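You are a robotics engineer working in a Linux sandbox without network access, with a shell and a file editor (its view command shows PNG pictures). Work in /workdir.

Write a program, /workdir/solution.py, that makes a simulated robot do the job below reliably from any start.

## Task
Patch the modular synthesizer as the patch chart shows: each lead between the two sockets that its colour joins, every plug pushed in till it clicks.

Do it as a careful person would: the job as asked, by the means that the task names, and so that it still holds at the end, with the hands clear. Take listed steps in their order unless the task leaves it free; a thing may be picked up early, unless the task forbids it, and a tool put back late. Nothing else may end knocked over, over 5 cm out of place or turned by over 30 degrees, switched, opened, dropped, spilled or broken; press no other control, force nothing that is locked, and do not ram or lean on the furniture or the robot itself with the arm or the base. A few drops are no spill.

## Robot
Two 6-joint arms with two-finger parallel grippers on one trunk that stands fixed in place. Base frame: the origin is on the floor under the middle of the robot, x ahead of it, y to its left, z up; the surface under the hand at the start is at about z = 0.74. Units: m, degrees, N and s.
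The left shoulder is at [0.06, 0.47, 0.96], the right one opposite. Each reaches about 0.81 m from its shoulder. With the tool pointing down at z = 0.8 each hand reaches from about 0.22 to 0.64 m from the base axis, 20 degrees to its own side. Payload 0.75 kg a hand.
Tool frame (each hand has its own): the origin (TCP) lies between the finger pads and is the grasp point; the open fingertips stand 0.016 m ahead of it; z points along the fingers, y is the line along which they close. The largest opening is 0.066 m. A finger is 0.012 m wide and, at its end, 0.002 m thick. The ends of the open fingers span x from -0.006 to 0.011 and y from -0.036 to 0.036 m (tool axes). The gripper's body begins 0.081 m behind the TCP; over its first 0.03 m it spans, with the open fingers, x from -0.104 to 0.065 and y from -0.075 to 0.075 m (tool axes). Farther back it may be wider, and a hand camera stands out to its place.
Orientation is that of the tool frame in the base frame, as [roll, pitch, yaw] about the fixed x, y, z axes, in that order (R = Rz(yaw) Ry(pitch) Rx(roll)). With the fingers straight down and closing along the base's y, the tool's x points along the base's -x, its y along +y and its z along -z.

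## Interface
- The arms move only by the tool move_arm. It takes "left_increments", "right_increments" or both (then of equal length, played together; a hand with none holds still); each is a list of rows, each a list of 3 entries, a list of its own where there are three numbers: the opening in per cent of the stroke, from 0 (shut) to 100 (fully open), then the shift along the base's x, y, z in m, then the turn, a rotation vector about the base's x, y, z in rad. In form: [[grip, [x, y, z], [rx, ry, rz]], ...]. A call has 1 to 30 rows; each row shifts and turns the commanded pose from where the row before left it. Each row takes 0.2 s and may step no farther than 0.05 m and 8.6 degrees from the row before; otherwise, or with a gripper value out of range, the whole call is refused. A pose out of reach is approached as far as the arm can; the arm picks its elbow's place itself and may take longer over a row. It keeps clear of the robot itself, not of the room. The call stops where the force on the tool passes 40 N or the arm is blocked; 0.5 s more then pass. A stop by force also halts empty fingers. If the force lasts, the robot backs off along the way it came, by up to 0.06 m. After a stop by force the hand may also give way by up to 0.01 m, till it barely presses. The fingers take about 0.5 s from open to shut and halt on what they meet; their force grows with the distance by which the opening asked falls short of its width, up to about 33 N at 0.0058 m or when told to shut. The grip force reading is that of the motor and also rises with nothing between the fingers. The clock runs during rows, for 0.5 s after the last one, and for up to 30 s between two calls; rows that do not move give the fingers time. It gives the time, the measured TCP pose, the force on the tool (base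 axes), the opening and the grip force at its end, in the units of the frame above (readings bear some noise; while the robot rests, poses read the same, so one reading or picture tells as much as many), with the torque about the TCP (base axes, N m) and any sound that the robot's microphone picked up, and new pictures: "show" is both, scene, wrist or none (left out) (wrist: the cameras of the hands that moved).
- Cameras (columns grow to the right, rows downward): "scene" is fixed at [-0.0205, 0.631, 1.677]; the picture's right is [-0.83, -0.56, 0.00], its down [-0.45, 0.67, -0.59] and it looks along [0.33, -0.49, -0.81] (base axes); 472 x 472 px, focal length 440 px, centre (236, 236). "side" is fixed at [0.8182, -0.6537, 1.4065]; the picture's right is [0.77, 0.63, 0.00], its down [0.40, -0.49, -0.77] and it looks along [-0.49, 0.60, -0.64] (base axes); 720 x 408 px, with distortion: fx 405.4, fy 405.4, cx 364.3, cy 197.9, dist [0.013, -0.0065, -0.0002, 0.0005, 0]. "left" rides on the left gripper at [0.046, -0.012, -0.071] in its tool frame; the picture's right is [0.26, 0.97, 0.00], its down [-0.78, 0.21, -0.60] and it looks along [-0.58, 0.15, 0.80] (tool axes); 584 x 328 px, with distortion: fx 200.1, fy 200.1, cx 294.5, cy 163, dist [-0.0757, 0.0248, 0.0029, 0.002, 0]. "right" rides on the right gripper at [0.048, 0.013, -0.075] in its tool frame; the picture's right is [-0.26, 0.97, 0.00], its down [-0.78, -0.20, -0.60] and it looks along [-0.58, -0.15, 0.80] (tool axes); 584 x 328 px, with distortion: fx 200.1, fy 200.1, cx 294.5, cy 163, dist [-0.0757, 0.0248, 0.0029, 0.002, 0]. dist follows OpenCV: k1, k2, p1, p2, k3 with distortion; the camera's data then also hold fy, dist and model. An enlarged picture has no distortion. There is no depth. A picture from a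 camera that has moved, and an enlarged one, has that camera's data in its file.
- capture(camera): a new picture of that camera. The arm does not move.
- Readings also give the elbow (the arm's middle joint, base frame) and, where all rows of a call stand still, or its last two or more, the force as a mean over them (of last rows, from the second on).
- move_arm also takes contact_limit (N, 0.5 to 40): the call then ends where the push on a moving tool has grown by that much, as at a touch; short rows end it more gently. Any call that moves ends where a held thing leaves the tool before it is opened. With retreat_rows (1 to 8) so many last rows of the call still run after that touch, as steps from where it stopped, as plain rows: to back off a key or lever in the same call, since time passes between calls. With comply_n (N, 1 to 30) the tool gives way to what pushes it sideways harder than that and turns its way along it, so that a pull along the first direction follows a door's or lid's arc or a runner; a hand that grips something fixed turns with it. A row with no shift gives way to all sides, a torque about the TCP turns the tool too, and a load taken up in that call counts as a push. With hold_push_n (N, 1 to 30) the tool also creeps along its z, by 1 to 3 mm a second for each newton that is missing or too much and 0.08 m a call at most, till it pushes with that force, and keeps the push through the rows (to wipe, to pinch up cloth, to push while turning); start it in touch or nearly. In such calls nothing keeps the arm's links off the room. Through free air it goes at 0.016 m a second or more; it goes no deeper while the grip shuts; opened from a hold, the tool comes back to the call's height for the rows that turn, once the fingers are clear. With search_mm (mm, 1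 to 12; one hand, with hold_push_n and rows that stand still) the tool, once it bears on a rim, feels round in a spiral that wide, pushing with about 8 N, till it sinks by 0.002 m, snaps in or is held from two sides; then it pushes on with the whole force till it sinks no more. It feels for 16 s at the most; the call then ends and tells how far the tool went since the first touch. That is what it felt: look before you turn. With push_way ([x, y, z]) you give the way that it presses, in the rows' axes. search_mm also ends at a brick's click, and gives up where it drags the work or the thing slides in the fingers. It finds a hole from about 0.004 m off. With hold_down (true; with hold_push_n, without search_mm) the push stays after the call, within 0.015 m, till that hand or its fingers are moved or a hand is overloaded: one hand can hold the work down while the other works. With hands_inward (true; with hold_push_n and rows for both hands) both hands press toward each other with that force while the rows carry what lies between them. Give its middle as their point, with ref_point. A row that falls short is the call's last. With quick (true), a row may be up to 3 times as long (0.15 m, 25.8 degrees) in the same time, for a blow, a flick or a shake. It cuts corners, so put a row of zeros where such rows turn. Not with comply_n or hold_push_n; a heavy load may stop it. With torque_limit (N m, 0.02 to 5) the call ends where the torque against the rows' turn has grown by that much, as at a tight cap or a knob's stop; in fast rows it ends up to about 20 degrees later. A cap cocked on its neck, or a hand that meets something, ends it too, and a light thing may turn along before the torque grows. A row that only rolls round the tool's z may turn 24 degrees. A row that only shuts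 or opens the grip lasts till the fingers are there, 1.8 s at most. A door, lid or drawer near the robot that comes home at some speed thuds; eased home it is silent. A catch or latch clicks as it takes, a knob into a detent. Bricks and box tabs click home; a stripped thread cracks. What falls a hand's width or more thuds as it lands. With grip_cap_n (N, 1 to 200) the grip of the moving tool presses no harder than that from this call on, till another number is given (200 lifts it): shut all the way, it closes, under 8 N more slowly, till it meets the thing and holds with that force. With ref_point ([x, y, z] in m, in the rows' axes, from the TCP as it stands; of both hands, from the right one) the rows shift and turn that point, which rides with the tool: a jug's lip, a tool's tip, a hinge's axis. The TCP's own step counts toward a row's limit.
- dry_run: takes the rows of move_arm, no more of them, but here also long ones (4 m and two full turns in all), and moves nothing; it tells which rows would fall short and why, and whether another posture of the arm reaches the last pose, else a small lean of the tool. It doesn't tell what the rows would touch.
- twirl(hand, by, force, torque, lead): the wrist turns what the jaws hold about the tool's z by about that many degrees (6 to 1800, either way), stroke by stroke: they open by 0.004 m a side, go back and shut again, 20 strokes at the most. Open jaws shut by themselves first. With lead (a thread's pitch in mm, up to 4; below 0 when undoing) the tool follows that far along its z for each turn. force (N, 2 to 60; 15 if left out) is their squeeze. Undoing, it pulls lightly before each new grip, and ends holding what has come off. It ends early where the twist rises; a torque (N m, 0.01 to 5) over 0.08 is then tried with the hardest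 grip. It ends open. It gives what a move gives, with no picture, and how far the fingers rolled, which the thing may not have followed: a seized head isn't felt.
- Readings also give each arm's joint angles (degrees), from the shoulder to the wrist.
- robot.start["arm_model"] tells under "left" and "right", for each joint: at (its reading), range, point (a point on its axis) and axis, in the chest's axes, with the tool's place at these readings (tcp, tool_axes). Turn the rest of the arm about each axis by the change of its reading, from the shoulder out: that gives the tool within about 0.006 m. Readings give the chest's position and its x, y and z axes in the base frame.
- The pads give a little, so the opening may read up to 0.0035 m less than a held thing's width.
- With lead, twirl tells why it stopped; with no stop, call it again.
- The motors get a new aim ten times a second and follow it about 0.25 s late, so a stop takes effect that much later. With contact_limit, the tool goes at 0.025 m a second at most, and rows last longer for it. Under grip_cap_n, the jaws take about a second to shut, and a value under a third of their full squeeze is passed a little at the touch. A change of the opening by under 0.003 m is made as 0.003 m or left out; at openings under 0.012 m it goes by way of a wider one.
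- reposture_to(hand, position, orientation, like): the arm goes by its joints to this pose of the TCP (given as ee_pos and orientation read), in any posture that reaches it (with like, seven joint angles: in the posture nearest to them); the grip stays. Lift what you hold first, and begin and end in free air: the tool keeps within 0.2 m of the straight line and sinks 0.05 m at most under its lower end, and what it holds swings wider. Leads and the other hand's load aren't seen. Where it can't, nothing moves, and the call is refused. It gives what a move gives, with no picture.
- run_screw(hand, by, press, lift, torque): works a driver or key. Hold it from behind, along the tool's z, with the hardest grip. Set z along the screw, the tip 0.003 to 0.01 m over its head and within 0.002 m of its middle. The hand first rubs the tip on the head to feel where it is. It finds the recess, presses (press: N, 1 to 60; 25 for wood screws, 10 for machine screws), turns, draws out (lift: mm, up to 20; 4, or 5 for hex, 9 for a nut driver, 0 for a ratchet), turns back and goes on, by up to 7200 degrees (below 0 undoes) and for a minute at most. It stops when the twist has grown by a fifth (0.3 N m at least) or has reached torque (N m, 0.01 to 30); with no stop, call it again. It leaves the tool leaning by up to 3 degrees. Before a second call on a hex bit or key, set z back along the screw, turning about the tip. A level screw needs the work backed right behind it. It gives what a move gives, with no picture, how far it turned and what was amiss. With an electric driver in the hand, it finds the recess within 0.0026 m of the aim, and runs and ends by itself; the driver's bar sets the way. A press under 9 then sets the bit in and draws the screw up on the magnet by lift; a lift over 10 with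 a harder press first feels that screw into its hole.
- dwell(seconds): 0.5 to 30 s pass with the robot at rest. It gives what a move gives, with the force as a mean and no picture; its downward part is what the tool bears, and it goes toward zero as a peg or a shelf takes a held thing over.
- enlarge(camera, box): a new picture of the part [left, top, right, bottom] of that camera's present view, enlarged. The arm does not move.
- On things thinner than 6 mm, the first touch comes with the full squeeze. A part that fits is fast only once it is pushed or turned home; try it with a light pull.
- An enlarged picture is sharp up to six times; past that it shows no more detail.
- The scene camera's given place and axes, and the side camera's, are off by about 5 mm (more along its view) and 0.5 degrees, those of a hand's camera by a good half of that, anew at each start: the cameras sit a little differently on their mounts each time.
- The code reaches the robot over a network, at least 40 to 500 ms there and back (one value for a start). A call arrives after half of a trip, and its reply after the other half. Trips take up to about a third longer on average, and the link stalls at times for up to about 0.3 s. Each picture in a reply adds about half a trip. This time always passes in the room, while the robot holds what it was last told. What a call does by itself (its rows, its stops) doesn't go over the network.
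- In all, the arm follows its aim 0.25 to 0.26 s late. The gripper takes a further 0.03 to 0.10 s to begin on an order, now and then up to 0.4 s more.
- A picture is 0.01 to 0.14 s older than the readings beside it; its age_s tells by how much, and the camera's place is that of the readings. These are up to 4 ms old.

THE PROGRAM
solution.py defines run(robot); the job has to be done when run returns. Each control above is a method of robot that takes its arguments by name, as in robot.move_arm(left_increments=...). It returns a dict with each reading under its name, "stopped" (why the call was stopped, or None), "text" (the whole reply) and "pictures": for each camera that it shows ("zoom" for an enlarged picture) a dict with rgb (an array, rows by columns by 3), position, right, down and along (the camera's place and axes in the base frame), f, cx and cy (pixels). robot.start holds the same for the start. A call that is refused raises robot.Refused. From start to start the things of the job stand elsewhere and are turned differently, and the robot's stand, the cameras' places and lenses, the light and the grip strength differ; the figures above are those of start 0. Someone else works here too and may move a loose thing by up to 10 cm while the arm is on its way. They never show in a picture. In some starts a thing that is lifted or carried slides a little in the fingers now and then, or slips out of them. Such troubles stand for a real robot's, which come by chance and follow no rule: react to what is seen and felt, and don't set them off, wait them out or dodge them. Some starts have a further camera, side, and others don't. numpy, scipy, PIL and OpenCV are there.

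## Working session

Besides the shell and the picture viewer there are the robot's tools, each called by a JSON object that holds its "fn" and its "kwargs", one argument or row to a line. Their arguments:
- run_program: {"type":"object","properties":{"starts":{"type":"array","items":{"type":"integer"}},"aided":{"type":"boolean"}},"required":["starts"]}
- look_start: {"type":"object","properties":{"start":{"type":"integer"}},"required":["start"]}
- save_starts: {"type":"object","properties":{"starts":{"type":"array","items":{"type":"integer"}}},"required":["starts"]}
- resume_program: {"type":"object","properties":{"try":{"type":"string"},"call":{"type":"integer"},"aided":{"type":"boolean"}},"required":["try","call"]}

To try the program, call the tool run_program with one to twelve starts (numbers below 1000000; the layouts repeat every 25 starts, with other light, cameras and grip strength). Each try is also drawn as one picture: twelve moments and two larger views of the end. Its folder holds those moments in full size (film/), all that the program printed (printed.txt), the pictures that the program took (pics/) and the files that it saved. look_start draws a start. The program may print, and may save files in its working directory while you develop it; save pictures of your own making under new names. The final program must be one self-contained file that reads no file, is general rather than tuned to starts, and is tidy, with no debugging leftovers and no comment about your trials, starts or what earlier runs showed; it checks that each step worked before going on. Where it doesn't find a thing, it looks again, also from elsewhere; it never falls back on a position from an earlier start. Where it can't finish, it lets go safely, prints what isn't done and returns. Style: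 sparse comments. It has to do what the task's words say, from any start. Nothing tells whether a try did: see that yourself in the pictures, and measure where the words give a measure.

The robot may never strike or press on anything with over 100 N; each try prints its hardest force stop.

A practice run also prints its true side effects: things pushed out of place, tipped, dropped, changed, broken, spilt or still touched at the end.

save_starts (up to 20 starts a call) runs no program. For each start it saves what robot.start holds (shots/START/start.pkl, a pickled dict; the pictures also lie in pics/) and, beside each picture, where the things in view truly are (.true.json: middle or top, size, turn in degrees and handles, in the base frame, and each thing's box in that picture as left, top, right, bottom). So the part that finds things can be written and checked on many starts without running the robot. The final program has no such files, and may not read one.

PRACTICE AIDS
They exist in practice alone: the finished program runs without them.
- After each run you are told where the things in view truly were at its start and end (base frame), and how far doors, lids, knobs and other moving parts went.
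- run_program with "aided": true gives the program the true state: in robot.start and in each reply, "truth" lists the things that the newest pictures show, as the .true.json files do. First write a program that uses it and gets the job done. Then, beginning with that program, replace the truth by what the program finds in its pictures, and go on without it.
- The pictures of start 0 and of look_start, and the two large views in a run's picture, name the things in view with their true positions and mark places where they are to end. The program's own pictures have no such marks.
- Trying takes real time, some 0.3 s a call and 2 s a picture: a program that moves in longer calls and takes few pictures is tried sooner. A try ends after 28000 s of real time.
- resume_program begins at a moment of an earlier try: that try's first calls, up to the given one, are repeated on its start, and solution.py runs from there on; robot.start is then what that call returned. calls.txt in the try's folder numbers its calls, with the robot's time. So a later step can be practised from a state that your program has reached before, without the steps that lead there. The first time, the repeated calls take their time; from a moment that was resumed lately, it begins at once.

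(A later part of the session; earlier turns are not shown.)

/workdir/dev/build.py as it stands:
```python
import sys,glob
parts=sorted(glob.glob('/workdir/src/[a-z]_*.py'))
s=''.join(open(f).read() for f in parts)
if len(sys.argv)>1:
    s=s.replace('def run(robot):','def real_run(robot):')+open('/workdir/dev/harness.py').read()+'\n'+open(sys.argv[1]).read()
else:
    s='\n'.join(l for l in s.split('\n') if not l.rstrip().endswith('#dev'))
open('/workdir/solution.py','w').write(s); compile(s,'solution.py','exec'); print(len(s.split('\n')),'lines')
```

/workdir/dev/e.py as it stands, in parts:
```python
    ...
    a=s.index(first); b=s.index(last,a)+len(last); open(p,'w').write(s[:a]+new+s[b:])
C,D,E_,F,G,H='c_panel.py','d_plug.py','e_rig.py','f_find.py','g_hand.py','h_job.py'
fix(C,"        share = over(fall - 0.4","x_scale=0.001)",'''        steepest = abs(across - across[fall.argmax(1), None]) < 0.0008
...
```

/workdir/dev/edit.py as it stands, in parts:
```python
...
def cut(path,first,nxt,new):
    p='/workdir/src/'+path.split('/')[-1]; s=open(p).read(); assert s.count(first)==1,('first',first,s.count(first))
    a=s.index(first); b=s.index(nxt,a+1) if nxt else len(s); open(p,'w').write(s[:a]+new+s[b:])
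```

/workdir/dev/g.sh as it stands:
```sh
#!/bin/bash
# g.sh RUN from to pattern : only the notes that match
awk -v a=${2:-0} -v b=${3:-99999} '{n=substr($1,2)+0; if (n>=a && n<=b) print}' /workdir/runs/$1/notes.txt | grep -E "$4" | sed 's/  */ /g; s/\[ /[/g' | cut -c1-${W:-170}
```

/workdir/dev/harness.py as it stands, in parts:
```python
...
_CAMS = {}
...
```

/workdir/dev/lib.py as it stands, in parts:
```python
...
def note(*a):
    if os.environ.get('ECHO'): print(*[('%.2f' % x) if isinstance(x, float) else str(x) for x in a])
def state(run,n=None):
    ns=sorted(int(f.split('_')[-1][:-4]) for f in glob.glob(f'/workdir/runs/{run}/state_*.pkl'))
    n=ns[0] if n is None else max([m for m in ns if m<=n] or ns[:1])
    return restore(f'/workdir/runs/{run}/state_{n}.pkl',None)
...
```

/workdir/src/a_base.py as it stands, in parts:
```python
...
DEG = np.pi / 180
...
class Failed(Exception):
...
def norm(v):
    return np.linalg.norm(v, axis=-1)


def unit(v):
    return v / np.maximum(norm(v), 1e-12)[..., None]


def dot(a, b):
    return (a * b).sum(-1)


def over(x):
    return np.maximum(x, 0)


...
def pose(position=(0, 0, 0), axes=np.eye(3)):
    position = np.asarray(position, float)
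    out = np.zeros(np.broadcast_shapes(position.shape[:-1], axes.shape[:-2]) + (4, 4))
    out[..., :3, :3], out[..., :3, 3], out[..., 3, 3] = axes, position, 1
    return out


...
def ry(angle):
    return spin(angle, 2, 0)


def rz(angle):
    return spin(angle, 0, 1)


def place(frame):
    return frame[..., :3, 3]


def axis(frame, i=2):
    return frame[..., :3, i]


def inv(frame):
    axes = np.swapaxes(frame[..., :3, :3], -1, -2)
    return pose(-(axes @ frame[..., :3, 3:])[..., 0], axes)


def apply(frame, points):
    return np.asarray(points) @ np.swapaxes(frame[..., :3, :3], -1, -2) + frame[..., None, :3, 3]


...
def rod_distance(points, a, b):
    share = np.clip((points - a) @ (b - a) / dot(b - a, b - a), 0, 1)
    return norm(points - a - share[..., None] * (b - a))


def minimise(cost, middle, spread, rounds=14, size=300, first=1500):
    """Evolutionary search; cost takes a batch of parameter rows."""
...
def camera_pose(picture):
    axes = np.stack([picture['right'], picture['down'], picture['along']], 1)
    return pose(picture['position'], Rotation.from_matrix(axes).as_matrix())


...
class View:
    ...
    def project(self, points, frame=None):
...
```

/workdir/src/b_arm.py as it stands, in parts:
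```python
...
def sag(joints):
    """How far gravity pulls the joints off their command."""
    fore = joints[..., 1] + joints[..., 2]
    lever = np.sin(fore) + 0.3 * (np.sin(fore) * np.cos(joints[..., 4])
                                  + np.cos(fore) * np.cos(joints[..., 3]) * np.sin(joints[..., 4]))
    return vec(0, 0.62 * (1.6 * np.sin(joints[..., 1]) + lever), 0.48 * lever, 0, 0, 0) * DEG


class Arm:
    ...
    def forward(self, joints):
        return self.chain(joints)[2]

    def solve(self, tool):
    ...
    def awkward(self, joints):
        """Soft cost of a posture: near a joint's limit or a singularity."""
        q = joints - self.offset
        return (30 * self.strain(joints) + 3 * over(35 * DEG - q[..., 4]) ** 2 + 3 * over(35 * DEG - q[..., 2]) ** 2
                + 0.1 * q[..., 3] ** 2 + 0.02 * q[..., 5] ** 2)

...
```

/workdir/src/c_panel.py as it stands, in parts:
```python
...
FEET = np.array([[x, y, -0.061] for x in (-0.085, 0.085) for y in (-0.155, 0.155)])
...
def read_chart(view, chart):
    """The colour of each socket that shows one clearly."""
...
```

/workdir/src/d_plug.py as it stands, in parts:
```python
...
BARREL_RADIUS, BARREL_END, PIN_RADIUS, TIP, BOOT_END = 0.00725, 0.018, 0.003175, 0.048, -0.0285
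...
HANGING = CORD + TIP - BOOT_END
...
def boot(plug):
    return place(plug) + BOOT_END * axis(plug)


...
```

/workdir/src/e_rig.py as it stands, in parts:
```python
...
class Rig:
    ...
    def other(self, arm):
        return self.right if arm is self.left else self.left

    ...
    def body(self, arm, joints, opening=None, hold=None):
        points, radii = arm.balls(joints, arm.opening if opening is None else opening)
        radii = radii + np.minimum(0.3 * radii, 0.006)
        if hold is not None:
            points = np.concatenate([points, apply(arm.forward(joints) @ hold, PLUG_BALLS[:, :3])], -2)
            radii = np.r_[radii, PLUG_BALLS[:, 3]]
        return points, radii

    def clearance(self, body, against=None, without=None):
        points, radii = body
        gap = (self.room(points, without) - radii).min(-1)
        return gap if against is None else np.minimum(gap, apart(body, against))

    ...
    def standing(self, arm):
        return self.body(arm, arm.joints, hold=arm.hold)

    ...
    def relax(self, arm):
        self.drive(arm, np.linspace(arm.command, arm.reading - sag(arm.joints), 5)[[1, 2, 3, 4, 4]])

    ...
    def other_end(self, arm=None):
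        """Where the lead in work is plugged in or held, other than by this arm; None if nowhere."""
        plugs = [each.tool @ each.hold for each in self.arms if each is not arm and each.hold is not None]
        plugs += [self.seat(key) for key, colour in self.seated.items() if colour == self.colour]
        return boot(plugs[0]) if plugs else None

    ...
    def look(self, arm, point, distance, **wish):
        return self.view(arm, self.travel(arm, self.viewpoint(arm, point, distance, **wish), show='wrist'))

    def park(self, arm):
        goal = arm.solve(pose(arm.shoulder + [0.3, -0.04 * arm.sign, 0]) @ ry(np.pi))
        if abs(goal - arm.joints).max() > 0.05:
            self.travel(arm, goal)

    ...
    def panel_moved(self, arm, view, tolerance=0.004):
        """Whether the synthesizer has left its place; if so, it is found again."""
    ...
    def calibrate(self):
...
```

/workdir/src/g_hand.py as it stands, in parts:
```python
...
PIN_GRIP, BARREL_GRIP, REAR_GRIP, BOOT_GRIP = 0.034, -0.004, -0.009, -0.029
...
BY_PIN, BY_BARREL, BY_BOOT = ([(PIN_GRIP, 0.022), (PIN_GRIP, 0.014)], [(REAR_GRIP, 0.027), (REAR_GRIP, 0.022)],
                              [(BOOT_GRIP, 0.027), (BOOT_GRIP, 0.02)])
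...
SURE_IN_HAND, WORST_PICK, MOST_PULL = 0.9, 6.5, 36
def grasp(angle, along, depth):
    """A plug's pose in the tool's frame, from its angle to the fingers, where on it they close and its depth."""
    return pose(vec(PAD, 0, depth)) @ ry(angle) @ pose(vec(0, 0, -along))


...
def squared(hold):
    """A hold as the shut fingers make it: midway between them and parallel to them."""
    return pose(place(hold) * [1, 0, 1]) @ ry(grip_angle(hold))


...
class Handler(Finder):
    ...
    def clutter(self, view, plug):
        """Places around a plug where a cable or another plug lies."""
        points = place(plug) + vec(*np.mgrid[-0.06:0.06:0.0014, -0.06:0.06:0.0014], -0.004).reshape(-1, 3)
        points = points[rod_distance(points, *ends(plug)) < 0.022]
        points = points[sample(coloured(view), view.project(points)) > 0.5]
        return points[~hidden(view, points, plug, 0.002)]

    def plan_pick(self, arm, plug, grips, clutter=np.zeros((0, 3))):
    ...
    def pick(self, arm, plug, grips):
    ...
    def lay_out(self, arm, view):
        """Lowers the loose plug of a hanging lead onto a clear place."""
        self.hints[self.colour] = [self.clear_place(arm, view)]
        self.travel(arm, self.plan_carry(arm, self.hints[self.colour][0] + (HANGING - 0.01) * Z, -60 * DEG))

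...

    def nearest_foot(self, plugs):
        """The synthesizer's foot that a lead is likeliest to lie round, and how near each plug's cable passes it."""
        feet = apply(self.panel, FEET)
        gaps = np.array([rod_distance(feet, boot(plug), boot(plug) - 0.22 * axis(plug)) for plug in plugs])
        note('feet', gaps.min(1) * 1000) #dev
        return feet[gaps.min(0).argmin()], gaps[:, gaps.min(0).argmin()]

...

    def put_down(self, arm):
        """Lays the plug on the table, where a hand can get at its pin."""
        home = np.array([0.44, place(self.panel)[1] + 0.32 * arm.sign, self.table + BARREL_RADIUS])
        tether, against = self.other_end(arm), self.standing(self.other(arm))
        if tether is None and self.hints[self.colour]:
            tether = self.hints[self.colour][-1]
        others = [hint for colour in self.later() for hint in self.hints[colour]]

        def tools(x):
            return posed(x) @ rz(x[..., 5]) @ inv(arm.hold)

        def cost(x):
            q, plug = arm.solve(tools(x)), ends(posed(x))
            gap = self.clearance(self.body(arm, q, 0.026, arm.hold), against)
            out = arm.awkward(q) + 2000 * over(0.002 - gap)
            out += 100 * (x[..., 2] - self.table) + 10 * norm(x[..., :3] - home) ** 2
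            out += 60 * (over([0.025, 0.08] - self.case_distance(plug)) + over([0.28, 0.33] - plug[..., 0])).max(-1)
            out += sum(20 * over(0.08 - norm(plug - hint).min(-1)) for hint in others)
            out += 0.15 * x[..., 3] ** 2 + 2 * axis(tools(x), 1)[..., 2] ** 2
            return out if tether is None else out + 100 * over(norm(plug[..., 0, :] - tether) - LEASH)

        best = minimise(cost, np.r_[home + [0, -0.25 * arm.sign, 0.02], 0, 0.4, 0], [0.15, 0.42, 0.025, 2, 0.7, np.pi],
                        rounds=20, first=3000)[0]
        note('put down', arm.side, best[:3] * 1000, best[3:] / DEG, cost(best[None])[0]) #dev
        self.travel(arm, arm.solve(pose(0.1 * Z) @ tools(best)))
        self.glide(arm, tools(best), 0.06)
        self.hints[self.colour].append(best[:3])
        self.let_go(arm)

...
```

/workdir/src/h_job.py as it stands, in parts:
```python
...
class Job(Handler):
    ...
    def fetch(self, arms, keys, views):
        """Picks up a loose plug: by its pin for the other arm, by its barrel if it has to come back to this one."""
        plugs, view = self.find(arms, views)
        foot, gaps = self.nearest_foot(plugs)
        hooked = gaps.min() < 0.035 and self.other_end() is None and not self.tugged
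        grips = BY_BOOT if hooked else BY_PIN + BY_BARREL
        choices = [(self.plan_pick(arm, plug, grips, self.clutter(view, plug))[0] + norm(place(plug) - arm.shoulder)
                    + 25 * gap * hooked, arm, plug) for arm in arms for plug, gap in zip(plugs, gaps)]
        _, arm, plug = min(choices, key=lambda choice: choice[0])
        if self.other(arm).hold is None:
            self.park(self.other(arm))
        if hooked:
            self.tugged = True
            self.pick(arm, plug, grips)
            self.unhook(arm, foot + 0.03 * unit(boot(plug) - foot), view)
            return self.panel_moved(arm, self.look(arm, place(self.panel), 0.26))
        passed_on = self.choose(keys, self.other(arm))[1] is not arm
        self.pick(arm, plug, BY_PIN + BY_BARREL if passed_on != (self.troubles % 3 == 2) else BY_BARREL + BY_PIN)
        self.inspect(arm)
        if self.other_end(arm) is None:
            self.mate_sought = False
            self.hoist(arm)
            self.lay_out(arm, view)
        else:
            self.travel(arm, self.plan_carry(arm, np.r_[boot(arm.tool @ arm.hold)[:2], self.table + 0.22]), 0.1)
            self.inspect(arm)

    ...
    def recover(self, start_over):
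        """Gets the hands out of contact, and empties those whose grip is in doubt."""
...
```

View /workdir/view/m1.png

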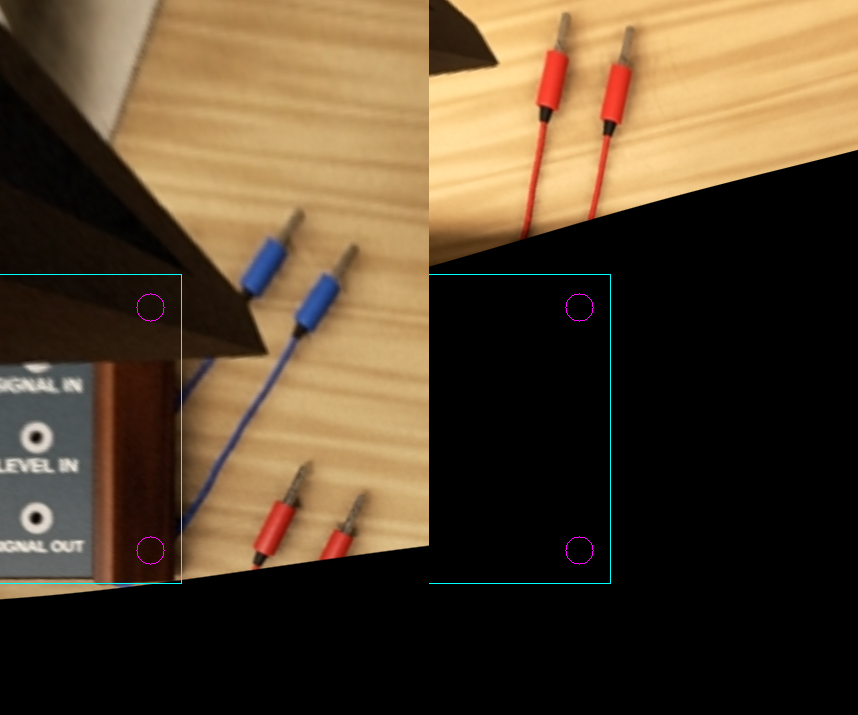

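```bash
cd /workdir; cp -r src src_v10; cd dev; cat edit.py; python3 - <<'E'
from edit import *
cut('g_hand.py','    def nearest_foot(self, plugs):','    def put_down(self, arm):','''    def hooking_foot(self, plugs):
        """The synthesizer's foot that the cables of these plugs run to, in the panel's frame; None if there is none."""
        gaps = np.min([rod_distance(apply(self.panel, FEET), boot(plug), boot(plug) - 0.22 * axis(plug))
                       for plug in plugs], 0)
        note('feet', gaps * 1000) #dev
        return FEET[gaps.argmin()] if gaps.min() < 0.035 else None

    def unhook(self, arm, foot, view):
        """Draws a lead out from round a foot: a slow pull raises the case there till the other plug passes under."""
        # The cable is first led past the corner, since the case would swivel if it were lifted there.
        corner, edge = apply(self.panel, foot * [[1.7, 1.42, 1], [1.45, 0.5, 1] if foot[0] < 0 else [0, 1.25, 1]])
        against, outward = self.standing(self.other(arm)), unit((edge - arm.shoulder) * [1, 1, 0])
        low, high = edge + 0.18 * Z - 0.035 * outward, edge + 0.6 * Z + 0.01 * outward

        def joints(x, count):
            points, share = np.vstack([corner + 0.16 * Z, np.linspace(low, high, count)]), np.arange(count + 1) / count
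            return arm.solve(pose(points) @ rz(x[..., :1] + x[..., 1:2] * share) @ ry(x[..., 2:3] + x[..., 3:] * share)
                             @ pose(-BOOT_END * Z) @ inv(arm.hold))

        def cost(x):
            q = joints(x, 6)
            gap = self.clearance(self.body(arm, q[..., :2, :], hold=arm.hold), against).min(-1)
            backward = over(np.diff(q[..., 1:, 1:3], axis=-2) + 3 * DEG).sum((-1, -2))
            tilts = (x[..., 2] ** 2 + (x[..., 2] + x[..., 3]) ** 2)
            return (arm.awkward(q).mean(-1) + 200 * over(0.04 - gap) + 10 * backward + 2 * tilts + 0.3 * x[..., 1] ** 2
                    + 2 * (over(65 * DEG - q[..., 1:, 2]) ** 2).sum(-1)
                    + 5 * over(abs(np.diff(q, axis=-2)) - 0.5).sum((-1, -2)))

        path = joints(minimise(cost, np.zeros(4), [np.pi, 0.5, 0.6, 0.6], size=150, first=800)[0], 48)
        note('pull plan', edge * 1000, path[[0, 1, 16, 32, 48]] / DEG) #dev
        for goal in path[:2]:
            self.travel(arm, goal, 0.06)
            note('LED', place(arm.tool) * 1000, arm.wrench[:3], self.spy(1) if hasattr(self, 'spy') else '') #dev
        steps, arm.unsure = list(np.diff(path - sag(path), axis=0))[1:], True
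        while steps and norm(arm.wrench[:3]) < MOST_PULL and arm.joints[2] > 20 * DEG:
            if boot(arm.tool @ arm.hold)[2] > self.table + HANGING and norm(arm.wrench[:3]) < 15:
                self.lay_out(arm, view)
                return self.put_down(arm)
            # Under load the elbow lifts alone, since the shoulder's friction would set off a stop by force.
            step = steps.pop(0) if norm(arm.wrench[:3]) < 20 else np.array([0, 0, -1.2 * DEG, 0, 0, 0])
            self.drive(arm, arm.command + np.outer([0.5, 1], step))
            note('PULL', boot(arm.tool @ arm.hold) * 1000, arm.wrench[:3], len(steps), self.spy() if hasattr(self, 'spy') else '') #dev
        self.relax(arm)
        raise Failed('the lead is caught under the synthesizer')

''')
cut('h_job.py','        foot, gaps = self.nearest_foot(plugs)','        passed_on = ','''        foot = self.hooking_foot(plugs) if self.other_end() is None and not self.tugged else None
        if foot is not None:
            plugs = [max(plugs, key=lambda plug: foot[1] * dot(boot(plug), axis(self.panel, 1)))]
        grips = BY_PIN + BY_BARREL if foot is None else BY_BOOT
        choices = [(self.plan_pick(arm, plug, grips, self.clutter(view, plug))[0] + norm(place(plug) - arm.shoulder),
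                    arm, plug) for arm in arms for plug in plugs]
        _, arm, plug = min(choices, key=lambda choice: choice[0])
        if self.other(arm).hold is None:
            self.park(self.other(arm))
        if foot is not None:
            self.tugged = True
            self.pick(arm, plug, grips)
            self.unhook(arm, foot, view)
            return self.panel_moved(arm, self.look(arm, place(self.panel), 0.26))
''')
E
cat > x16.py <<'E'
def experiment(robot):
    start=int(os.getcwd().split('start')[-1]); lay=start%25; var=start//25
    J=Job(robot); J.calibrate(); J.patch=J.read_chart()
    J.colour={4:'orange',6:'blue',7:'red'}[lay]
    count=[0]
    def spy(self,force=0):
        count[0]+=1
        if not force and (count[0]%3 or place(self.right.tool)[2]<1.02 and place(self.left.tool)[2]<1.02): return ''
        out={}
        cam='side' if 'side' in _CAMS else 'scene'
        v=View(_CAMS[cam],camera_pose(_CAMS[cam])); point=place(self.panel)+[-0.02,-0.1,0]; u=v.project(np.array([point]))[0]; r=v.f[0]*0.3/norm(point-place(v.pose))
        rep=robot.enlarge(camera=cam,box=np.r_[np.clip(u-r,0,v.size-10),np.clip(u+r,10,v.size)].astype(int).tolist())
        cv2.imwrite('snap_%03d_%s.jpg'%(robot.n,cam),rep['pictures']['zoom']['rgb'][...,::-1])
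        for t in rep.get('truth',[]):
            p=np.round(np.array(t.get('centre',[0,0,0]))*1000).astype(int).tolist()
            if t['name']=='modular synthesizer': out['case']=p+[t.get('yaw'),t.get('tilt')]
            if J.colour+' synthesizer plug' in t['name'] and p[2]<900: out['plug%d'%len(out)]=p
        return out
    Job.spy=spy
    note('BEGIN',J.spy(1),place(J.panel)*1000)
    for k in range(2):
        try:
            J.tugged=False; J.fetch(J.arms,J.patch[J.colour],14); note('END',J.spy(1),place(J.panel)*1000); break
        except Failed as e:
            note('TROUBLE',e,J.spy(1))
            if 'missed' not in str(e): break
            J.recover(False)
E
export OMP_NUM_THREADS=1; python3 - <<'E'
import os; os.environ['ECHO']='1'
from lib import *
for run,n,foot in (('032_start156',26,0),('032_start157',119,2)):
    J=state(run,n); a=J.right
    a.hold=squared(grasp(-75*DEG,BOOT_GRIP,0.01)); a.opening=0.0065
    class Done(Exception): pass
    def travel(arm,goal,speed): 
        print('goal',place(arm.forward(goal)),axis(arm.forward(goal)),axis(arm.forward(goal)@arm.hold),arm.awkward(goal))
    J.travel=travel
    def drive(*a): raise Done
    J.drive=drive
    try: J.unhook(a,FEET[foot],None)
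    except Done: pass
E
```

```text
def sub(path,old,new,count=1):
    p='/workdir/src/'+path.split('/')[-1]; s=open(p).read()
    assert s.count(old)>=1,('missing',old[:60]); assert count==0 or s.count(old)==count,('ambiguous',old[:60],s.count(old))
    open(p,'w').write(s.replace(old,new))
def cut(path,first,nxt,new):
    p='/workdir/src/'+path.split('/')[-1]; s=open(p).read(); assert s.count(first)==1,('first',first,s.count(first))
    a=s.index(first); b=s.index(nxt,a+1) if nxt else len(s); open(p,'w').write(s[:a]+new+s[b:])
pull plan [366.29  15.67 739.99] [[  23.05   49.98  109.18  110.17   90.28 -160.32]
 [  39.36   50.91   98.3   124.75   79.65 -154.89]
 [  41.25   34.68   97.03  127.84   70.89 -142.87]
 [  43.38   24.25   85.65  127.53   57.56 -128.57]
 [  45.55   23.24   62.74  119.7    42.29 -110.18]]
goal [ 0.36 -0.14  0.9 ] [-0.07  0.99  0.13] [-0.01  0.13  0.99] 0.5290450913806228
LED [ 359.29 -430.56  957.92] [ 5.2  1.5 -0.2] 
goal [ 0.35 -0.02  0.92] [-0.07  0.99  0.13] [-0.01  0.13  0.99] 0.6230828077530458
LED [ 359.29 -430.56  957.92] [ 5.2  1.5 -0.2] 
pull plan [ 446.24 -237.48  739.77] [[  38.91   51.15   88.35 -102.86   71.93  140.49]
 [  61.24   40.45  106.41  -86.52   86.23  146.78]
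 [  60.24   26.49  103.02  -94.32   90.87  129.55]
 [  58.31   17.44   92.15 -104.66   88.91  110.44]
 [  55.58   15.66   73.12 -113.12   79.55   93.14]]
goal [ 0.57 -0.3   0.9 ] [ 0.86 -0.49 -0.1 ] [ 0.31 -0.17  0.94] 0.4552668214938932
LED [ 358.75 -431.71  959.5 ] [ 2.  -0.1  0.4] 
goal [ 0.41 -0.25  0.92] [ 0.87 -0.49 -0.09] [ 0.3  -0.17  0.94] 0.37085182689398105
LED [ 358.75 -431.71  959.5 ] [ 2.  -0.1  0.4] 
```

```bash
cd /workdir; cp solution.py view/final_033.py; python3 dev/build.py dev/x16.py
```

```text
2146 lines
```

{"fn": "run_program", "kwargs": {
  "starts": [6,31,206,156,7,32],
  "aided": true
}}

```text
start 6: the program ran to its end; ended at 204 s after 104 calls; force stops 1, the hardest at 40 N; side effects: ms blue lead b is still touched; ms blue lead is still touched; ms blue lead b does not stay where it was left; picture: runs/034_start6/film.png
truly, at the start (base frame, m): red synthesizer lead middle [0.3, -0.117, 0.743]; red synthesizer plug middle [0.445, -0.148, 0.747], turned 69.0 degrees; red synthesizer plug middle [0.429, -0.189, 0.747], turned 69.0 degrees; yellow synthesizer lead middle [0.401, 0.402, 0.743]; yellow synthesizer plug middle [0.529, 0.477, 0.747], turned 112.0 degrees; yellow synthesizer plug middle [0.546, 0.436, 0.747], turned 112.0 degrees; blue synthesizer lead middle [0.481, -0.075, 0.743]; blue synthesizer plug middle [0.621, -0.124, 0.747], turned 63.0 degrees; blue synthesizer plug middle [0.601, -0.163, 0.747], turned 63.0 degrees; green synthesizer lead middle [0.406, 0.649, 0.743]; green synthesizer plug middle [0.552, 0.621, 0.747], turned 70.0 degrees; green synthesizer plug middle [0.537, 0.579, 0.747], turned 70.0 degrees; orange synthesizer lead middle [0.3, 0.361, 0.744]; orange synthesizer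 plug middle [0.449, 0.368, 0.748], turned 86.0 degrees; orange synthesizer plug middle [0.444, 0.324, 0.747], turned 84.0 degrees; modular synthesizer middle [0.482, 0.107, 0.771], turned -84.0 degrees
truly, at the end (base frame, m): red synthesizer lead middle [0.3, -0.117, 0.743]; red synthesizer plug middle [0.445, -0.148, 0.747], turned 69.0 degrees; red synthesizer plug middle [0.429, -0.189, 0.747], turned 69.0 degrees; yellow synthesizer lead middle [0.401, 0.402, 0.743]; yellow synthesizer plug middle [0.529, 0.477, 0.747], turned 112.0 degrees; yellow synthesizer plug middle [0.546, 0.436, 0.747], turned 112.0 degrees; blue synthesizer lead middle [0.398, 0.0, 0.96]; blue synthesizer plug middle [0.385, -0.045, 0.742], turned -51.0 degrees; blue synthesizer plug middle [0.385, 0.045, 1.216], turned 173.0 degrees; green synthesizer lead middle [0.406, 0.649, 0.743]; green synthesizer plug middle [0.552, 0.621, 0.747], turned 70.0 degrees; green synthesizer plug middle [0.537, 0.579, 0.747], turned 70.0 degrees; orange synthesizer lead middle [0.3, 0.36, 0.744]; orange synthesizer plug middle [0.449, 0.368, 0.748], turned 86.0 degrees; orange synthesizer plug middle [0.444, 0.336, 0.747], turned 93.0 degrees; modular keys knob middle [0.54, 0.272, 0.807], turned to -0.0 degrees (shut -135.0, open 135.0)
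truly, parts that move: modular keys knob turns from -135 (shut) to 135 (open) degrees: -0 at the start, -0 to -0 on the way, -0 at the end; modular oscillator knob turns from -135 (shut) to 135 (open) degrees: -0 at the start, -0 to -0 on the way, -0 at the end; modular envelope knob turns from -135 (shut) to 135 (open) degrees: -0 at the start, -0 to -0 on the way, -0 at the end; modular amplifier knob turns from -135 (shut) to 135 (open) degrees: -0 at the start, -0 to -0 on the way, -0 at the end

start 31: the program ran to its end; ended at 204 s after 96 calls; force stops 0; side effects: none; picture: runs/034_start31/film.png
truly, at the start (base frame, m): red synthesizer lead middle [0.3, -0.117, 0.743]; red synthesizer plug middle [0.445, -0.148, 0.747], turned 69.0 degrees; red synthesizer plug middle [0.429, -0.189, 0.747], turned 69.0 degrees; yellow synthesizer lead middle [0.401, 0.402, 0.743]; yellow synthesizer plug middle [0.529, 0.477, 0.747], turned 112.0 degrees; yellow synthesizer plug middle [0.546, 0.436, 0.747], turned 112.0 degrees; blue synthesizer lead middle [0.481, -0.075, 0.743]; blue synthesizer plug middle [0.621, -0.124, 0.747], turned 63.0 degrees; blue synthesizer plug middle [0.601, -0.163, 0.747], turned 63.0 degrees; green synthesizer lead middle [0.406, 0.649, 0.743]; green synthesizer plug middle [0.552, 0.621, 0.747], turned 70.0 degrees; green synthesizer plug middle [0.537, 0.579, 0.747], turned 70.0 degrees; orange synthesizer lead middle [0.3, 0.361, 0.744]; orange synthesizer plug middle [0.449, 0.368, 0.748], turned 86.0 degrees; orange synthesizer plug middle [0.444, 0.324, 0.747], turned 84.0 degrees; modular synthesizer middle [0.482, 0.107, 0.771], turned -84.0 degrees
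truly, at the end (base frame, m): red synthesizer lead middle [0.3, -0.117, 0.743]; red synthesizer plug middle [0.445, -0.149, 0.748], turned 70.0 degrees; red synthesizer plug middle [0.429, -0.19, 0.748], turned 68.0 degrees; yellow synthesizer lead middle [0.401, 0.402, 0.743]; yellow synthesizer plug middle [0.529, 0.477, 0.747], turned 112.0 degrees; yellow synthesizer plug middle [0.546, 0.436, 0.747], turned 112.0 degrees; blue synthesizer lead middle [0.447, -0.228, 0.749]; blue synthesizer plug middle [0.472, -0.291, 0.748], turned -46.0 degrees; blue synthesizer plug middle [0.496, -0.239, 0.748], turned -33.0 degrees; green synthesizer lead middle [0.406, 0.649, 0.743]; green synthesizer plug middle [0.552, 0.621, 0.747], turned 70.0 degrees; green synthesizer plug middle [0.537, 0.579, 0.747], turned 70.0 degrees; orange synthesizer lead middle [0.3, 0.361, 0.744]; orange synthesizer plug middle [0.449, 0.368, 0.748], turned 86.0 degrees; orange synthesizer plug middle [0.444, 0.324, 0.747], turned 84.0 degrees; modular envelope knob middle [0.548, 0.047, 0.807], turned to -0.0 degrees (shut -135.0, open 135.0)
truly, parts that move: modular keys knob turns from -135 (shut) to 135 (open) degrees: -0 at the start, -0 to -0 on the way, -0 at the end; modular oscillator knob turns from -135 (shut) to 135 (open) degrees: -0 at the start, -0 to -0 on the way, -0 at the end; modular envelope knob turns from -135 (shut) to 135 (open) degrees: -0 at the start, -0 to -0 on the way, -0 at the end; modular amplifier knob turns from -135 (shut) to 135 (open) degrees: -0 at the start, -0 to -0 on the way, -0 at the end

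start 206: the program ran to its end; ended at 190 s after 97 calls; force stops 0; side effects: none; picture: runs/034_start206/film.png
truly, at the start (base frame, m): red synthesizer lead middle [0.3, -0.117, 0.743]; red synthesizer plug middle [0.445, -0.148, 0.747], turned 69.0 degrees; red synthesizer plug middle [0.429, -0.189, 0.747], turned 69.0 degrees; yellow synthesizer lead middle [0.401, 0.402, 0.743]; yellow synthesizer plug middle [0.529, 0.477, 0.747], turned 112.0 degrees; yellow synthesizer plug middle [0.546, 0.436, 0.747], turned 112.0 degrees; blue synthesizer lead middle [0.481, -0.075, 0.743]; blue synthesizer plug middle [0.621, -0.124, 0.747], turned 63.0 degrees; blue synthesizer plug middle [0.601, -0.163, 0.747], turned 63.0 degrees; green synthesizer lead middle [0.406, 0.649, 0.743]; green synthesizer plug middle [0.552, 0.621, 0.747], turned 70.0 degrees; green synthesizer plug middle [0.537, 0.579, 0.747], turned 70.0 degrees; orange synthesizer lead middle [0.3, 0.361, 0.744]; orange synthesizer plug middle [0.449, 0.368, 0.748], turned 86.0 degrees; orange synthesizer plug middle [0.444, 0.324, 0.747], turned 84.0 degrees; modular synthesizer middle [0.482, 0.107, 0.771], turned -84.0 degrees
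truly, at the end (base frame, m): red synthesizer lead middle [0.299, -0.12, 0.743]; red synthesizer plug middle [0.444, -0.15, 0.748], turned 76.0 degrees; red synthesizer plug middle [0.43, -0.189, 0.748], turned 71.0 degrees; yellow synthesizer lead middle [0.401, 0.402, 0.743]; yellow synthesizer plug middle [0.529, 0.477, 0.747], turned 112.0 degrees; yellow synthesizer plug middle [0.546, 0.436, 0.747], turned 112.0 degrees; blue synthesizer lead middle [0.475, -0.225, 0.751]; blue synthesizer plug middle [0.473, -0.289, 0.748], turned -77.0 degrees; blue synthesizer plug middle [0.489, -0.254, 0.748], turned 117.0 degrees; green synthesizer lead middle [0.406, 0.649, 0.743]; green synthesizer plug middle [0.552, 0.621, 0.747], turned 70.0 degrees; green synthesizer plug middle [0.537, 0.579, 0.747], turned 70.0 degrees; orange synthesizer lead middle [0.3, 0.361, 0.744]; orange synthesizer plug middle [0.449, 0.368, 0.748], turned 86.0 degrees; orange synthesizer plug middle [0.444, 0.324, 0.747], turned 84.0 degrees; modular envelope knob middle [0.545, 0.047, 0.807], turned to -0.0 degrees (shut -135.0, open 135.0)
truly, parts that move: modular keys knob turns from -135 (shut) to 135 (open) degrees: -0 at the start, -0 to -0 on the way, -0 at the end; modular oscillator knob turns from -135 (shut) to 135 (open) degrees: -0 at the start, -0 to -0 on the way, -0 at the end; modular envelope knob turns from -135 (shut) to 135 (open) degrees: -0 at the start, -0 to -0 on the way, -0 at the end; modular amplifier knob turns from -135 (shut) to 135 (open) degrees: -0 at the start, -0 to -0 on the way, -0 at the end

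start 156: the program ran to its end; ended at 182 s after 97 calls; force stops 0; side effects: none; picture: runs/034_start156/film.png
truly, at the start (base frame, m): red synthesizer lead middle [0.3, -0.117, 0.743]; red synthesizer plug middle [0.445, -0.148, 0.747], turned 69.0 degrees; red synthesizer plug middle [0.429, -0.189, 0.747], turned 69.0 degrees; yellow synthesizer lead middle [0.401, 0.402, 0.743]; yellow synthesizer plug middle [0.529, 0.477, 0.747], turned 112.0 degrees; yellow synthesizer plug middle [0.545, 0.436, 0.747], turned 112.0 degrees; blue synthesizer lead middle [0.481, -0.075, 0.743]; blue synthesizer plug middle [0.621, -0.123, 0.747], turned 63.0 degrees; blue synthesizer plug middle [0.601, -0.163, 0.747], turned 63.0 degrees; green synthesizer lead middle [0.406, 0.649, 0.743]; green synthesizer plug middle [0.552, 0.621, 0.747], turned 70.0 degrees; green synthesizer plug middle [0.537, 0.579, 0.747], turned 70.0 degrees; orange synthesizer lead middle [0.3, 0.361, 0.744]; orange synthesizer plug middle [0.448, 0.368, 0.748], turned 86.0 degrees; orange synthesizer plug middle [0.444, 0.324, 0.747], turned 84.0 degrees; modular keys knob middle [0.532, 0.244, 0.807], turned to -0.0 degrees (shut -135.0, open 135.0)
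truly, at the end (base frame, m): red synthesizer lead middle [0.3, -0.119, 0.743]; red synthesizer plug middle [0.444, -0.153, 0.748], turned 73.0 degrees; red synthesizer plug middle [0.429, -0.19, 0.748], turned 68.0 degrees; yellow synthesizer lead middle [0.401, 0.402, 0.743]; yellow synthesizer plug middle [0.529, 0.477, 0.747], turned 112.0 degrees; yellow synthesizer plug middle [0.545, 0.436, 0.747], turned 112.0 degrees; blue synthesizer lead middle [0.421, -0.23, 0.759]; blue synthesizer plug middle [0.454, -0.323, 0.748], turned -24.0 degrees; blue synthesizer plug middle [0.492, -0.227, 0.752], turned 108.0 degrees; green synthesizer lead middle [0.406, 0.649, 0.743]; green synthesizer plug middle [0.552, 0.621, 0.747], turned 70.0 degrees; green synthesizer plug middle [0.537, 0.579, 0.747], turned 70.0 degrees; orange synthesizer lead middle [0.3, 0.361, 0.744]; orange synthesizer plug middle [0.448, 0.368, 0.748], turned 86.0 degrees; orange synthesizer plug middle [0.444, 0.324, 0.747], turned 84.0 degrees; modular envelope knob middle [0.552, 0.047, 0.807], turned to -0.0 degrees (shut -135.0, open 135.0)
truly, parts that move: modular keys knob turns from -135 (shut) to 135 (open) degrees: -0 at the start, -0 to -0 on the way, -0 at the end; modular oscillator knob turns from -135 (shut) to 135 (open) degrees: -0 at the start, -0 to -0 on the way, -0 at the end; modular envelope knob turns from -135 (shut) to 135 (open) degrees: -0 at the start, -0 to -0 on the way, -0 at the end; modular amplifier knob turns from -135 (shut) to 135 (open) degrees: -0 at the start, -0 to -0 on the way, -0 at the end

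start 7: the program ran to its end; ended at 188 s after 109 calls; force stops 0; side effects: none; picture: runs/034_start7/film.png
truly, at the start (base frame, m): red synthesizer lead middle [0.56, -0.203, 0.743]; red synthesizer plug middle [0.7, -0.25, 0.747], turned 63.0 degrees; red synthesizer plug middle [0.68, -0.29, 0.747], turned 63.0 degrees; yellow synthesizer lead middle [0.54, 0.215, 0.745]; yellow synthesizer plug middle [0.657, 0.302, 0.747], turned 114.0 degrees; yellow synthesizer plug middle [0.675, 0.261, 0.747], turned 114.0 degrees; blue synthesizer lead middle [0.319, -0.336, 0.742]; blue synthesizer plug middle [0.455, -0.395, 0.747], turned 59.0 degrees; blue synthesizer plug middle [0.432, -0.432, 0.747], turned 59.0 degrees; green synthesizer lead middle [0.372, 0.435, 0.743]; green synthesizer plug middle [0.521, 0.438, 0.747], turned 83.0 degrees; green synthesizer plug middle [0.515, 0.394, 0.747], turned 83.0 degrees; orange synthesizer lead middle [0.345, 0.312, 0.743]; orange synthesizer plug middle [0.474, 0.239, 0.747], turned 52.0 degrees; orange synthesizer plug middle [0.447, 0.204, 0.747], turned 52.0 degrees; modular synthesizer middle [0.498, -0.048, 0.771], turned -105.0 degrees
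truly, at the end (base frame, m): red synthesizer lead middle [0.411, -0.365, 0.749]; red synthesizer plug middle [0.508, -0.361, 0.748], turned 29.0 degrees; red synthesizer plug middle [0.493, -0.277, 0.748], turned 120.0 degrees; yellow synthesizer lead middle [0.54, 0.215, 0.745]; yellow synthesizer plug middle [0.657, 0.302, 0.747], turned 114.0 degrees; yellow synthesizer plug middle [0.675, 0.261, 0.747], turned 114.0 degrees; blue synthesizer lead middle [0.317, -0.338, 0.742]; blue synthesizer plug middle [0.455, -0.395, 0.748], turned 62.0 degrees; blue synthesizer plug middle [0.43, -0.435, 0.748], turned 60.0 degrees; green synthesizer lead middle [0.372, 0.435, 0.743]; green synthesizer plug middle [0.521, 0.438, 0.747], turned 83.0 degrees; green synthesizer plug middle [0.515, 0.394, 0.747], turned 83.0 degrees; orange synthesizer lead middle [0.345, 0.312, 0.743]; orange synthesizer plug middle [0.474, 0.239, 0.747], turned 52.0 degrees; orange synthesizer plug middle [0.447, 0.204, 0.747], turned 52.0 degrees; modular envelope knob middle [0.468, -0.146, 0.807], turned to -0.0 degrees (shut -135.0, open 135.0)
truly, parts that move: modular amplifier knob turns from -135 (shut) to 135 (open) degrees: -0 at the start, -0 to -0 on the way, -0 at the end; modular oscillator knob turns from -135 (shut) to 135 (open) degrees: -0 at the start, -0 to -0 on the way, -0 at the end; modular envelope knob turns from -135 (shut) to 135 (open) degrees: -0 at the start, -0 to -0 on the way, -0 at the end; modular keys knob turns from -135 (shut) to 135 (open) degrees: -0 at the start, -0 to -0 on the way, -0 at the end

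start 32: the program ran to its end; ended at 187 s after 108 calls; force stops 0; side effects: none; picture: runs/034_start32/film.png
truly, at the start (base frame, m): red synthesizer lead middle [0.56, -0.203, 0.743]; red synthesizer plug middle [0.7, -0.25, 0.747], turned 63.0 degrees; red synthesizer plug middle [0.68, -0.29, 0.747], turned 63.0 degrees; yellow synthesizer lead middle [0.54, 0.215, 0.745]; yellow synthesizer plug middle [0.657, 0.302, 0.747], turned 114.0 degrees; yellow synthesizer plug middle [0.675, 0.261, 0.747], turned 114.0 degrees; blue synthesizer lead middle [0.319, -0.336, 0.742]; blue synthesizer plug middle [0.455, -0.395, 0.747], turned 59.0 degrees; blue synthesizer plug middle [0.432, -0.432, 0.747], turned 59.0 degrees; green synthesizer lead middle [0.372, 0.435, 0.743]; green synthesizer plug middle [0.521, 0.438, 0.747], turned 83.0 degrees; green synthesizer plug middle [0.515, 0.394, 0.747], turned 83.0 degrees; orange synthesizer lead middle [0.345, 0.312, 0.743]; orange synthesizer plug middle [0.474, 0.239, 0.747], turned 52.0 degrees; orange synthesizer plug middle [0.447, 0.204, 0.747], turned 52.0 degrees; modular amplifier knob middle [0.525, -0.192, 0.807], turned to -0.0 degrees (shut -135.0, open 135.0)
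truly, at the end (base frame, m): red synthesizer lead middle [0.44, -0.411, 0.747]; red synthesizer plug middle [0.509, -0.38, 0.748], turned 49.0 degrees; red synthesizer plug middle [0.548, -0.311, 0.748], turned 117.0 degrees; yellow synthesizer lead middle [0.54, 0.215, 0.745]; yellow synthesizer plug middle [0.657, 0.302, 0.747], turned 114.0 degrees; yellow synthesizer plug middle [0.675, 0.261, 0.747], turned 114.0 degrees; blue synthesizer lead middle [0.318, -0.336, 0.742]; blue synthesizer plug middle [0.445, -0.406, 0.748], turned 49.0 degrees; blue synthesizer plug middle [0.429, -0.437, 0.748], turned 54.0 degrees; green synthesizer lead middle [0.372, 0.435, 0.743]; green synthesizer plug middle [0.521, 0.438, 0.747], turned 83.0 degrees; green synthesizer plug middle [0.515, 0.394, 0.747], turned 83.0 degrees; orange synthesizer lead middle [0.345, 0.312, 0.743]; orange synthesizer plug middle [0.474, 0.239, 0.747], turned 52.0 degrees; orange synthesizer plug middle [0.447, 0.204, 0.747], turned 52.0 degrees; modular envelope knob middle [0.465, -0.147, 0.807], turned to -0.0 degrees (shut -135.0, open 135.0)
truly, parts that move: modular amplifier knob turns from -135 (shut) to 135 (open) degrees: -0 at the start, -0 to -0 on the way, -0 at the end; modular oscillator knob turns from -135 (shut) to 135 (open) degrees: -0 at the start, -0 to -0 on the way, -0 at the end; modular envelope knob turns from -135 (shut) to 135 (open) degrees: -0 at the start, -0 to -0 on the way, -0 at the end; modular keys knob turns from -135 (shut) to 135 (open) degrees: -0 at the start, -0 to -0 on the way, -0 at the end
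```

```bash
cd /workdir/dev; for s in 6 31 206 156 7 32; do echo "== $s"; W=190 ./g.sh 034_start$s 0 999 "BEGIN|LED|case|TROUBLE|END|face|gripped"; done
```

```text
== 6
[26 98s] BEGIN {'plug0': [621, -124, 747], 'plug1': [601, -163, 747]} [481.64 104.25 800.69]
[34 114s] gripped right 7.20 [-21.9 -1.98 16.92]
[38 126s] LED [358.84 -138.01 902.41] [1.1 1.9 0.8] {'plug0': [621, -124, 748]}
[40 129s] LED [354.61 -31.68 914.8 ] [-2.3 -5.7 -2. ] {'plug0': [626, -126, 748]}
[104 203s] TROUBLE the right arm fell short: stopped in row 2 (right hand): the force on the tool passed its limit at 40 N (the readings are from after the stop); the commanded pose is now t
== 31
[26 97s] BEGIN {'plug0': [621, -124, 747], 'plug1': [601, -163, 747]} [481.69 104.57 800.85]
[32 111s] gripped right 6.70 [-23.2 -1.98 16.03]
[36 122s] LED [359.36 -137.99 899.19] [3.9 1.5 -6.2] {'plug0': [621, -124, 748]}
[38 126s] LED [358.51 -32.67 912.72] [-1.6 -8.1 -3.8] {'plug0': [625, -125, 748]}
[94 201s] face None 4.83 1.9488612
[95 203s] face 0.24 4.54 1.9754101
[96 203s] END {'plug0': [472, -291, 748], 'plug1': [496, -239, 748]} [479.94 105.41 800.85]
== 206
[26 92s] BEGIN {'plug0': [621, -124, 747], 'plug1': [601, -163, 747]} [481.47 104.64 801.33]
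[33 106s] gripped right 6.50 [-24.38 -0.14 16.32]
[37 116s] LED [359.91 -138.29 899.42] [3.4 2.1 -6.6] {'plug0': [621, -124, 748]}
[39 120s] LED [355.29 -33.12 911.87] [-2.9 -7.1 -2.5] {'plug0': [626, -126, 748]}
[95 188s] face None 10.87 1.916968
[96 190s] face 0.24 10.80 2.0124078
[97 190s] END {'plug0': [473, -289, 748], 'plug1': [489, -254, 748]} [476.26 106.69 801.33]
== 156
[26 90s] BEGIN {'plug0': [621, -123, 747], 'plug1': [601, -163, 747]} [481.97 104.47 801.28]
[34 104s] gripped right 6.70 [-23.22 -3.14 17.33]
[38 114s] LED [359.28 -141.65 901.05] [2.1 1.8 1.2] {'plug0': [622, -124, 748]}
[40 118s] LED [355.88 -33.04 914.88] [-3.4 -6.9 -2.1] {'plug0': [623, -124, 748]}
[96 182s] face None 0.34 2.0053122
[97 182s] END {'plug0': [454, -323, 748], 'plug1': [492, -227, 752]} [481.97 104.47 801.28]
== 7
[28 95s] BEGIN {'plug0': [700, -250, 747], 'plug1': [680, -290, 747]} [498.46 -50.64 800.59]
[35 108s] gripped right 6.90 [-22.75 -1.7 19.69]
[38 115s] LED [568. -296.46 903.77] [4. 4.7 -5. ] {'plug0': [744, -261, 748]}
[40 119s] LED [411.16 -257.53 910.47] [12.8 5.2 -15.8] {'plug0': [708, -226, 748]}
[107 186s] face None 87.08 1.5946182
[108 188s] face 0.24 87.35 1.5713085
[109 188s] END {'plug0': [508, -361, 748], 'plug1': [493, -277, 748]} [450.65 -57.68 800.59]
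== 32
[28 96s] BEGIN {'plug0': [700, -250, 747], 'plug1': [680, -290, 747]} [498.86 -50.24 800.95]
[34 108s] gripped right 6.60 [-23.8 -3.11 19.16]
[37 115s] LED [570.25 -295.37 904.15] [4.5 3.3 -2.9] {'plug0': [744, -261, 748]}
[39 119s] LED [413.58 -257.89 911.29] [13.4 5.6 -15.5] {'plug0': [703, -217, 748]}
[106 185s] face None 90.23 1.7282234
[107 186s] face 0.24 90.04 1.6484725
[108 186s] END {'plug0': [509, -380, 748], 'plug1': [548, -311, 748]} [449.45 -58.72 800.95]
```

```bash
cd /workdir/dev; for s in 6 156 7; do echo "== $s"; W=150 ./g.sh 034_start$s 0 999 "PULL" | awk 'NR%3==0 || /plug/' | cut -c1-130; done; ls ../runs/034_start{6,156,7,32}/snap* | wc -l; ls ../runs/034_start{6,31,206,156,7,32}/snap* | sed 's/.*034_//; s/snap_[0-9]*//' | sort | uniq -c
```

```text
== 6
[43 134s] PULL [357.34 -17.89 916.5 ] [6.4 -0.3 -15.2] 44 
[46 138s] PULL [360.99 -17.16 927.54] [1.6 -3.9 -19.4] 42 
[49 142s] PULL [370.22 -10.7 951.34] [1.6 -4.3 -14.8] 41 
[52 146s] PULL [373.91 -5.86 972.18] [2.3 -4.2 -17.4] 39 
[55 149s] PULL [380.55 0.95 986.44] [4. -1.7 -21.7] 38 
[58 153s] PULL [387.27 7.45 1004.15] [4.5 -1.3 -21.6] 38 
[62 157s] PULL [392.54 14.03 1025.33] [0. -5.2 -23.4] 38 {'plug0': [523, -99, 748]}
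[66 161s] PULL [392.03 21.69 1041.77] [-2.9 -7.6 -23.9] 38 {'plug0': [457, -93, 749]}
[70 166s] PULL [391.17 30.75 1064. ] [-4.2 -5.1 -24.4] 38 {'plug0': [440, -84, 747]}
[74 170s] PULL [395.06 35.23 1090.74] [-0.1 -3.5 -20.3] 38 {'plug0': [437, -50, 747]}
[78 174s] PULL [397.45 38.88 1115.37] [-3.6 -5.3 -22.8] 38 {'plug0': [428, -26, 748]}
[82 179s] PULL [400.96 40.27 1132.4 ] [3.8 1. -24.3] 37 {'plug0': [418, 1, 748]}
[86 183s] PULL [401.67 41.52 1158.92] [-1.5 -3.9 -24.2] 37 {'plug0': [408, 5, 748]}
[90 188s] PULL [398.64 36.91 1208.13] [2.1 1. -7.8] 37 {'plug0': [378, -48, 743]}
[94 192s] PULL [402.89 40.81 1184.76] [4.7 1.9 -14.2] 35 {'plug0': [374, -43, 743]}
[98 197s] PULL [401.93 42.32 1188.56] [2.6 -2.2 -25.9] 34 {'plug0': [382, -44, 744]}
[102 201s] PULL [400.83 43.41 1193.45] [-3.5 -5.9 -34.2] 34 {'plug0': [383, -44, 742]}
== 156
[43 121s] PULL [357.69 -17.85 917.43] [4.2 -1.6 -14.2] 44 
[46 124s] PULL [353.11 -9.02 960.53] [2.2 1.6 -5.3] 41 
[49 128s] PULL [357.26 -7.85 979.9 ] [6.6 3.1 -9.9] 38 
[52 131s] PULL [357.52 -4.7 1005.84] [1.9 -0.1 -7.4] 35 
[56 134s] PULL [359.21 -1.83 1028.6 ] [3. 0.3 -8.5] 32 {'plug0': [575, -92, 751]}
[60 138s] PULL [362.87 1.02 1054.34] [0.2 -1.7 -9.2] 29 {'plug0': [549, -91, 751]}
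[64 141s] PULL [363.43 3.58 1078.1 ] [0.7 -0.9 -11.6] 26 {'plug0': [517, -99, 752]}
[68 144s] PULL [367.74 6.12 1097.73] [2. -0.2 -14.1] 23 {'plug0': [483, -107, 751]}
[72 148s] PULL [372.39 9.57 1110.4 ] [1.6 0.7 -18.8] 20 {'plug0': [455, -112, 750]}
[76 151s] PULL [375.58 15.56 1123.15] [-2.4 -5.1 -24.9] 19 {'plug0': [451, -112, 748]}
[80 155s] PULL [370.57 14.66 1198.83] [0.8 -0.8 -3.2] 17 {'plug0': [397, -106, 763]}
[84 158s] PULL [369.77 16.12 1226.4 ] [0.4 0.1 -4.2] 14 {'plug0': [379, -32, 771]}
[88 162s] PULL [372.08 18.63 1253.32] [0.3 -0.5 -4.6] 11 {'plug0': [373, 52, 782]}
== 7
[43 122s] PULL [421.48 -261.62 921.84] [6.8 -0.3 -15.9] 45 
[46 125s] PULL [422.7 -257.77 952.25] [4. -0.9 -11. ] 42 
[49 128s] PULL [424.39 -255.71 972.12] [6. 1.4 -17.1] 39 
[52 131s] PULL [426.33 -253.48 1002.68] [3.5 0.3 -13.2] 36 
[56 134s] PULL [428.98 -253.39 1021.54] [3.8 0.8 -18.1] 33 {'plug0': [607, -138, 750]}
[60 137s] PULL [431.91 -252.15 1044.9 ] [4.6 1.5 -20.7] 30 {'plug0': [589, -145, 751]}
[64 140s] PULL [436.24 -245.91 1060.31] [3. 0. -21.3] 29 {'plug0': [574, -162, 752]}
[68 143s] PULL [440.73 -238.09 1075.72] [3. 0.1 -22.6] 29 {'plug0': [551, -181, 752]}
[72 146s] PULL [444.5 -231.51 1089.46] [-0.4 -4.3 -24.4] 29 {'plug0': [526, -196, 749]}
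[76 150s] PULL [447.86 -225.53 1106.18] [0. -5. -23.3] 29 {'plug0': [512, -203, 747]}
[80 152s] PULL [451.13 -219.63 1123.4 ] [-0.9 -5.2 -24. ] 29 {'plug0': [498, -197, 747]}
[84 156s] PULL [453.93 -214.38 1140.67] [-0.3 -2.5 -23.1] 29 {'plug0': [478, -183, 747]}
[88 159s] PULL [455.99 -210.88 1159.09] [-0.4 -3.2 -23.1] 29 {'plug0': [450, -174, 747]}
[92 162s] PULL [456.44 -210.13 1181.14] [0.8 2.2 -24.1] 27 {'plug0': [432, -178, 747]}
[96 165s] PULL [457.46 -207.99 1197.95] [0.9 -1.2 -23.8] 27 {'plug0': [433, -179, 751]}
[100 168s] PULL [449.23 -218.52 1259.31] [-0.2 0.8 -3.9] 26 {'plug0': [486, -211, 802]}
60
     13 start156/_side.jpg
     13 start206/_side.jpg
     13 start31/_side.jpg
     16 start32/_side.jpg
     15 start6/_side.jpg
     16 start7/_side.jpg
```

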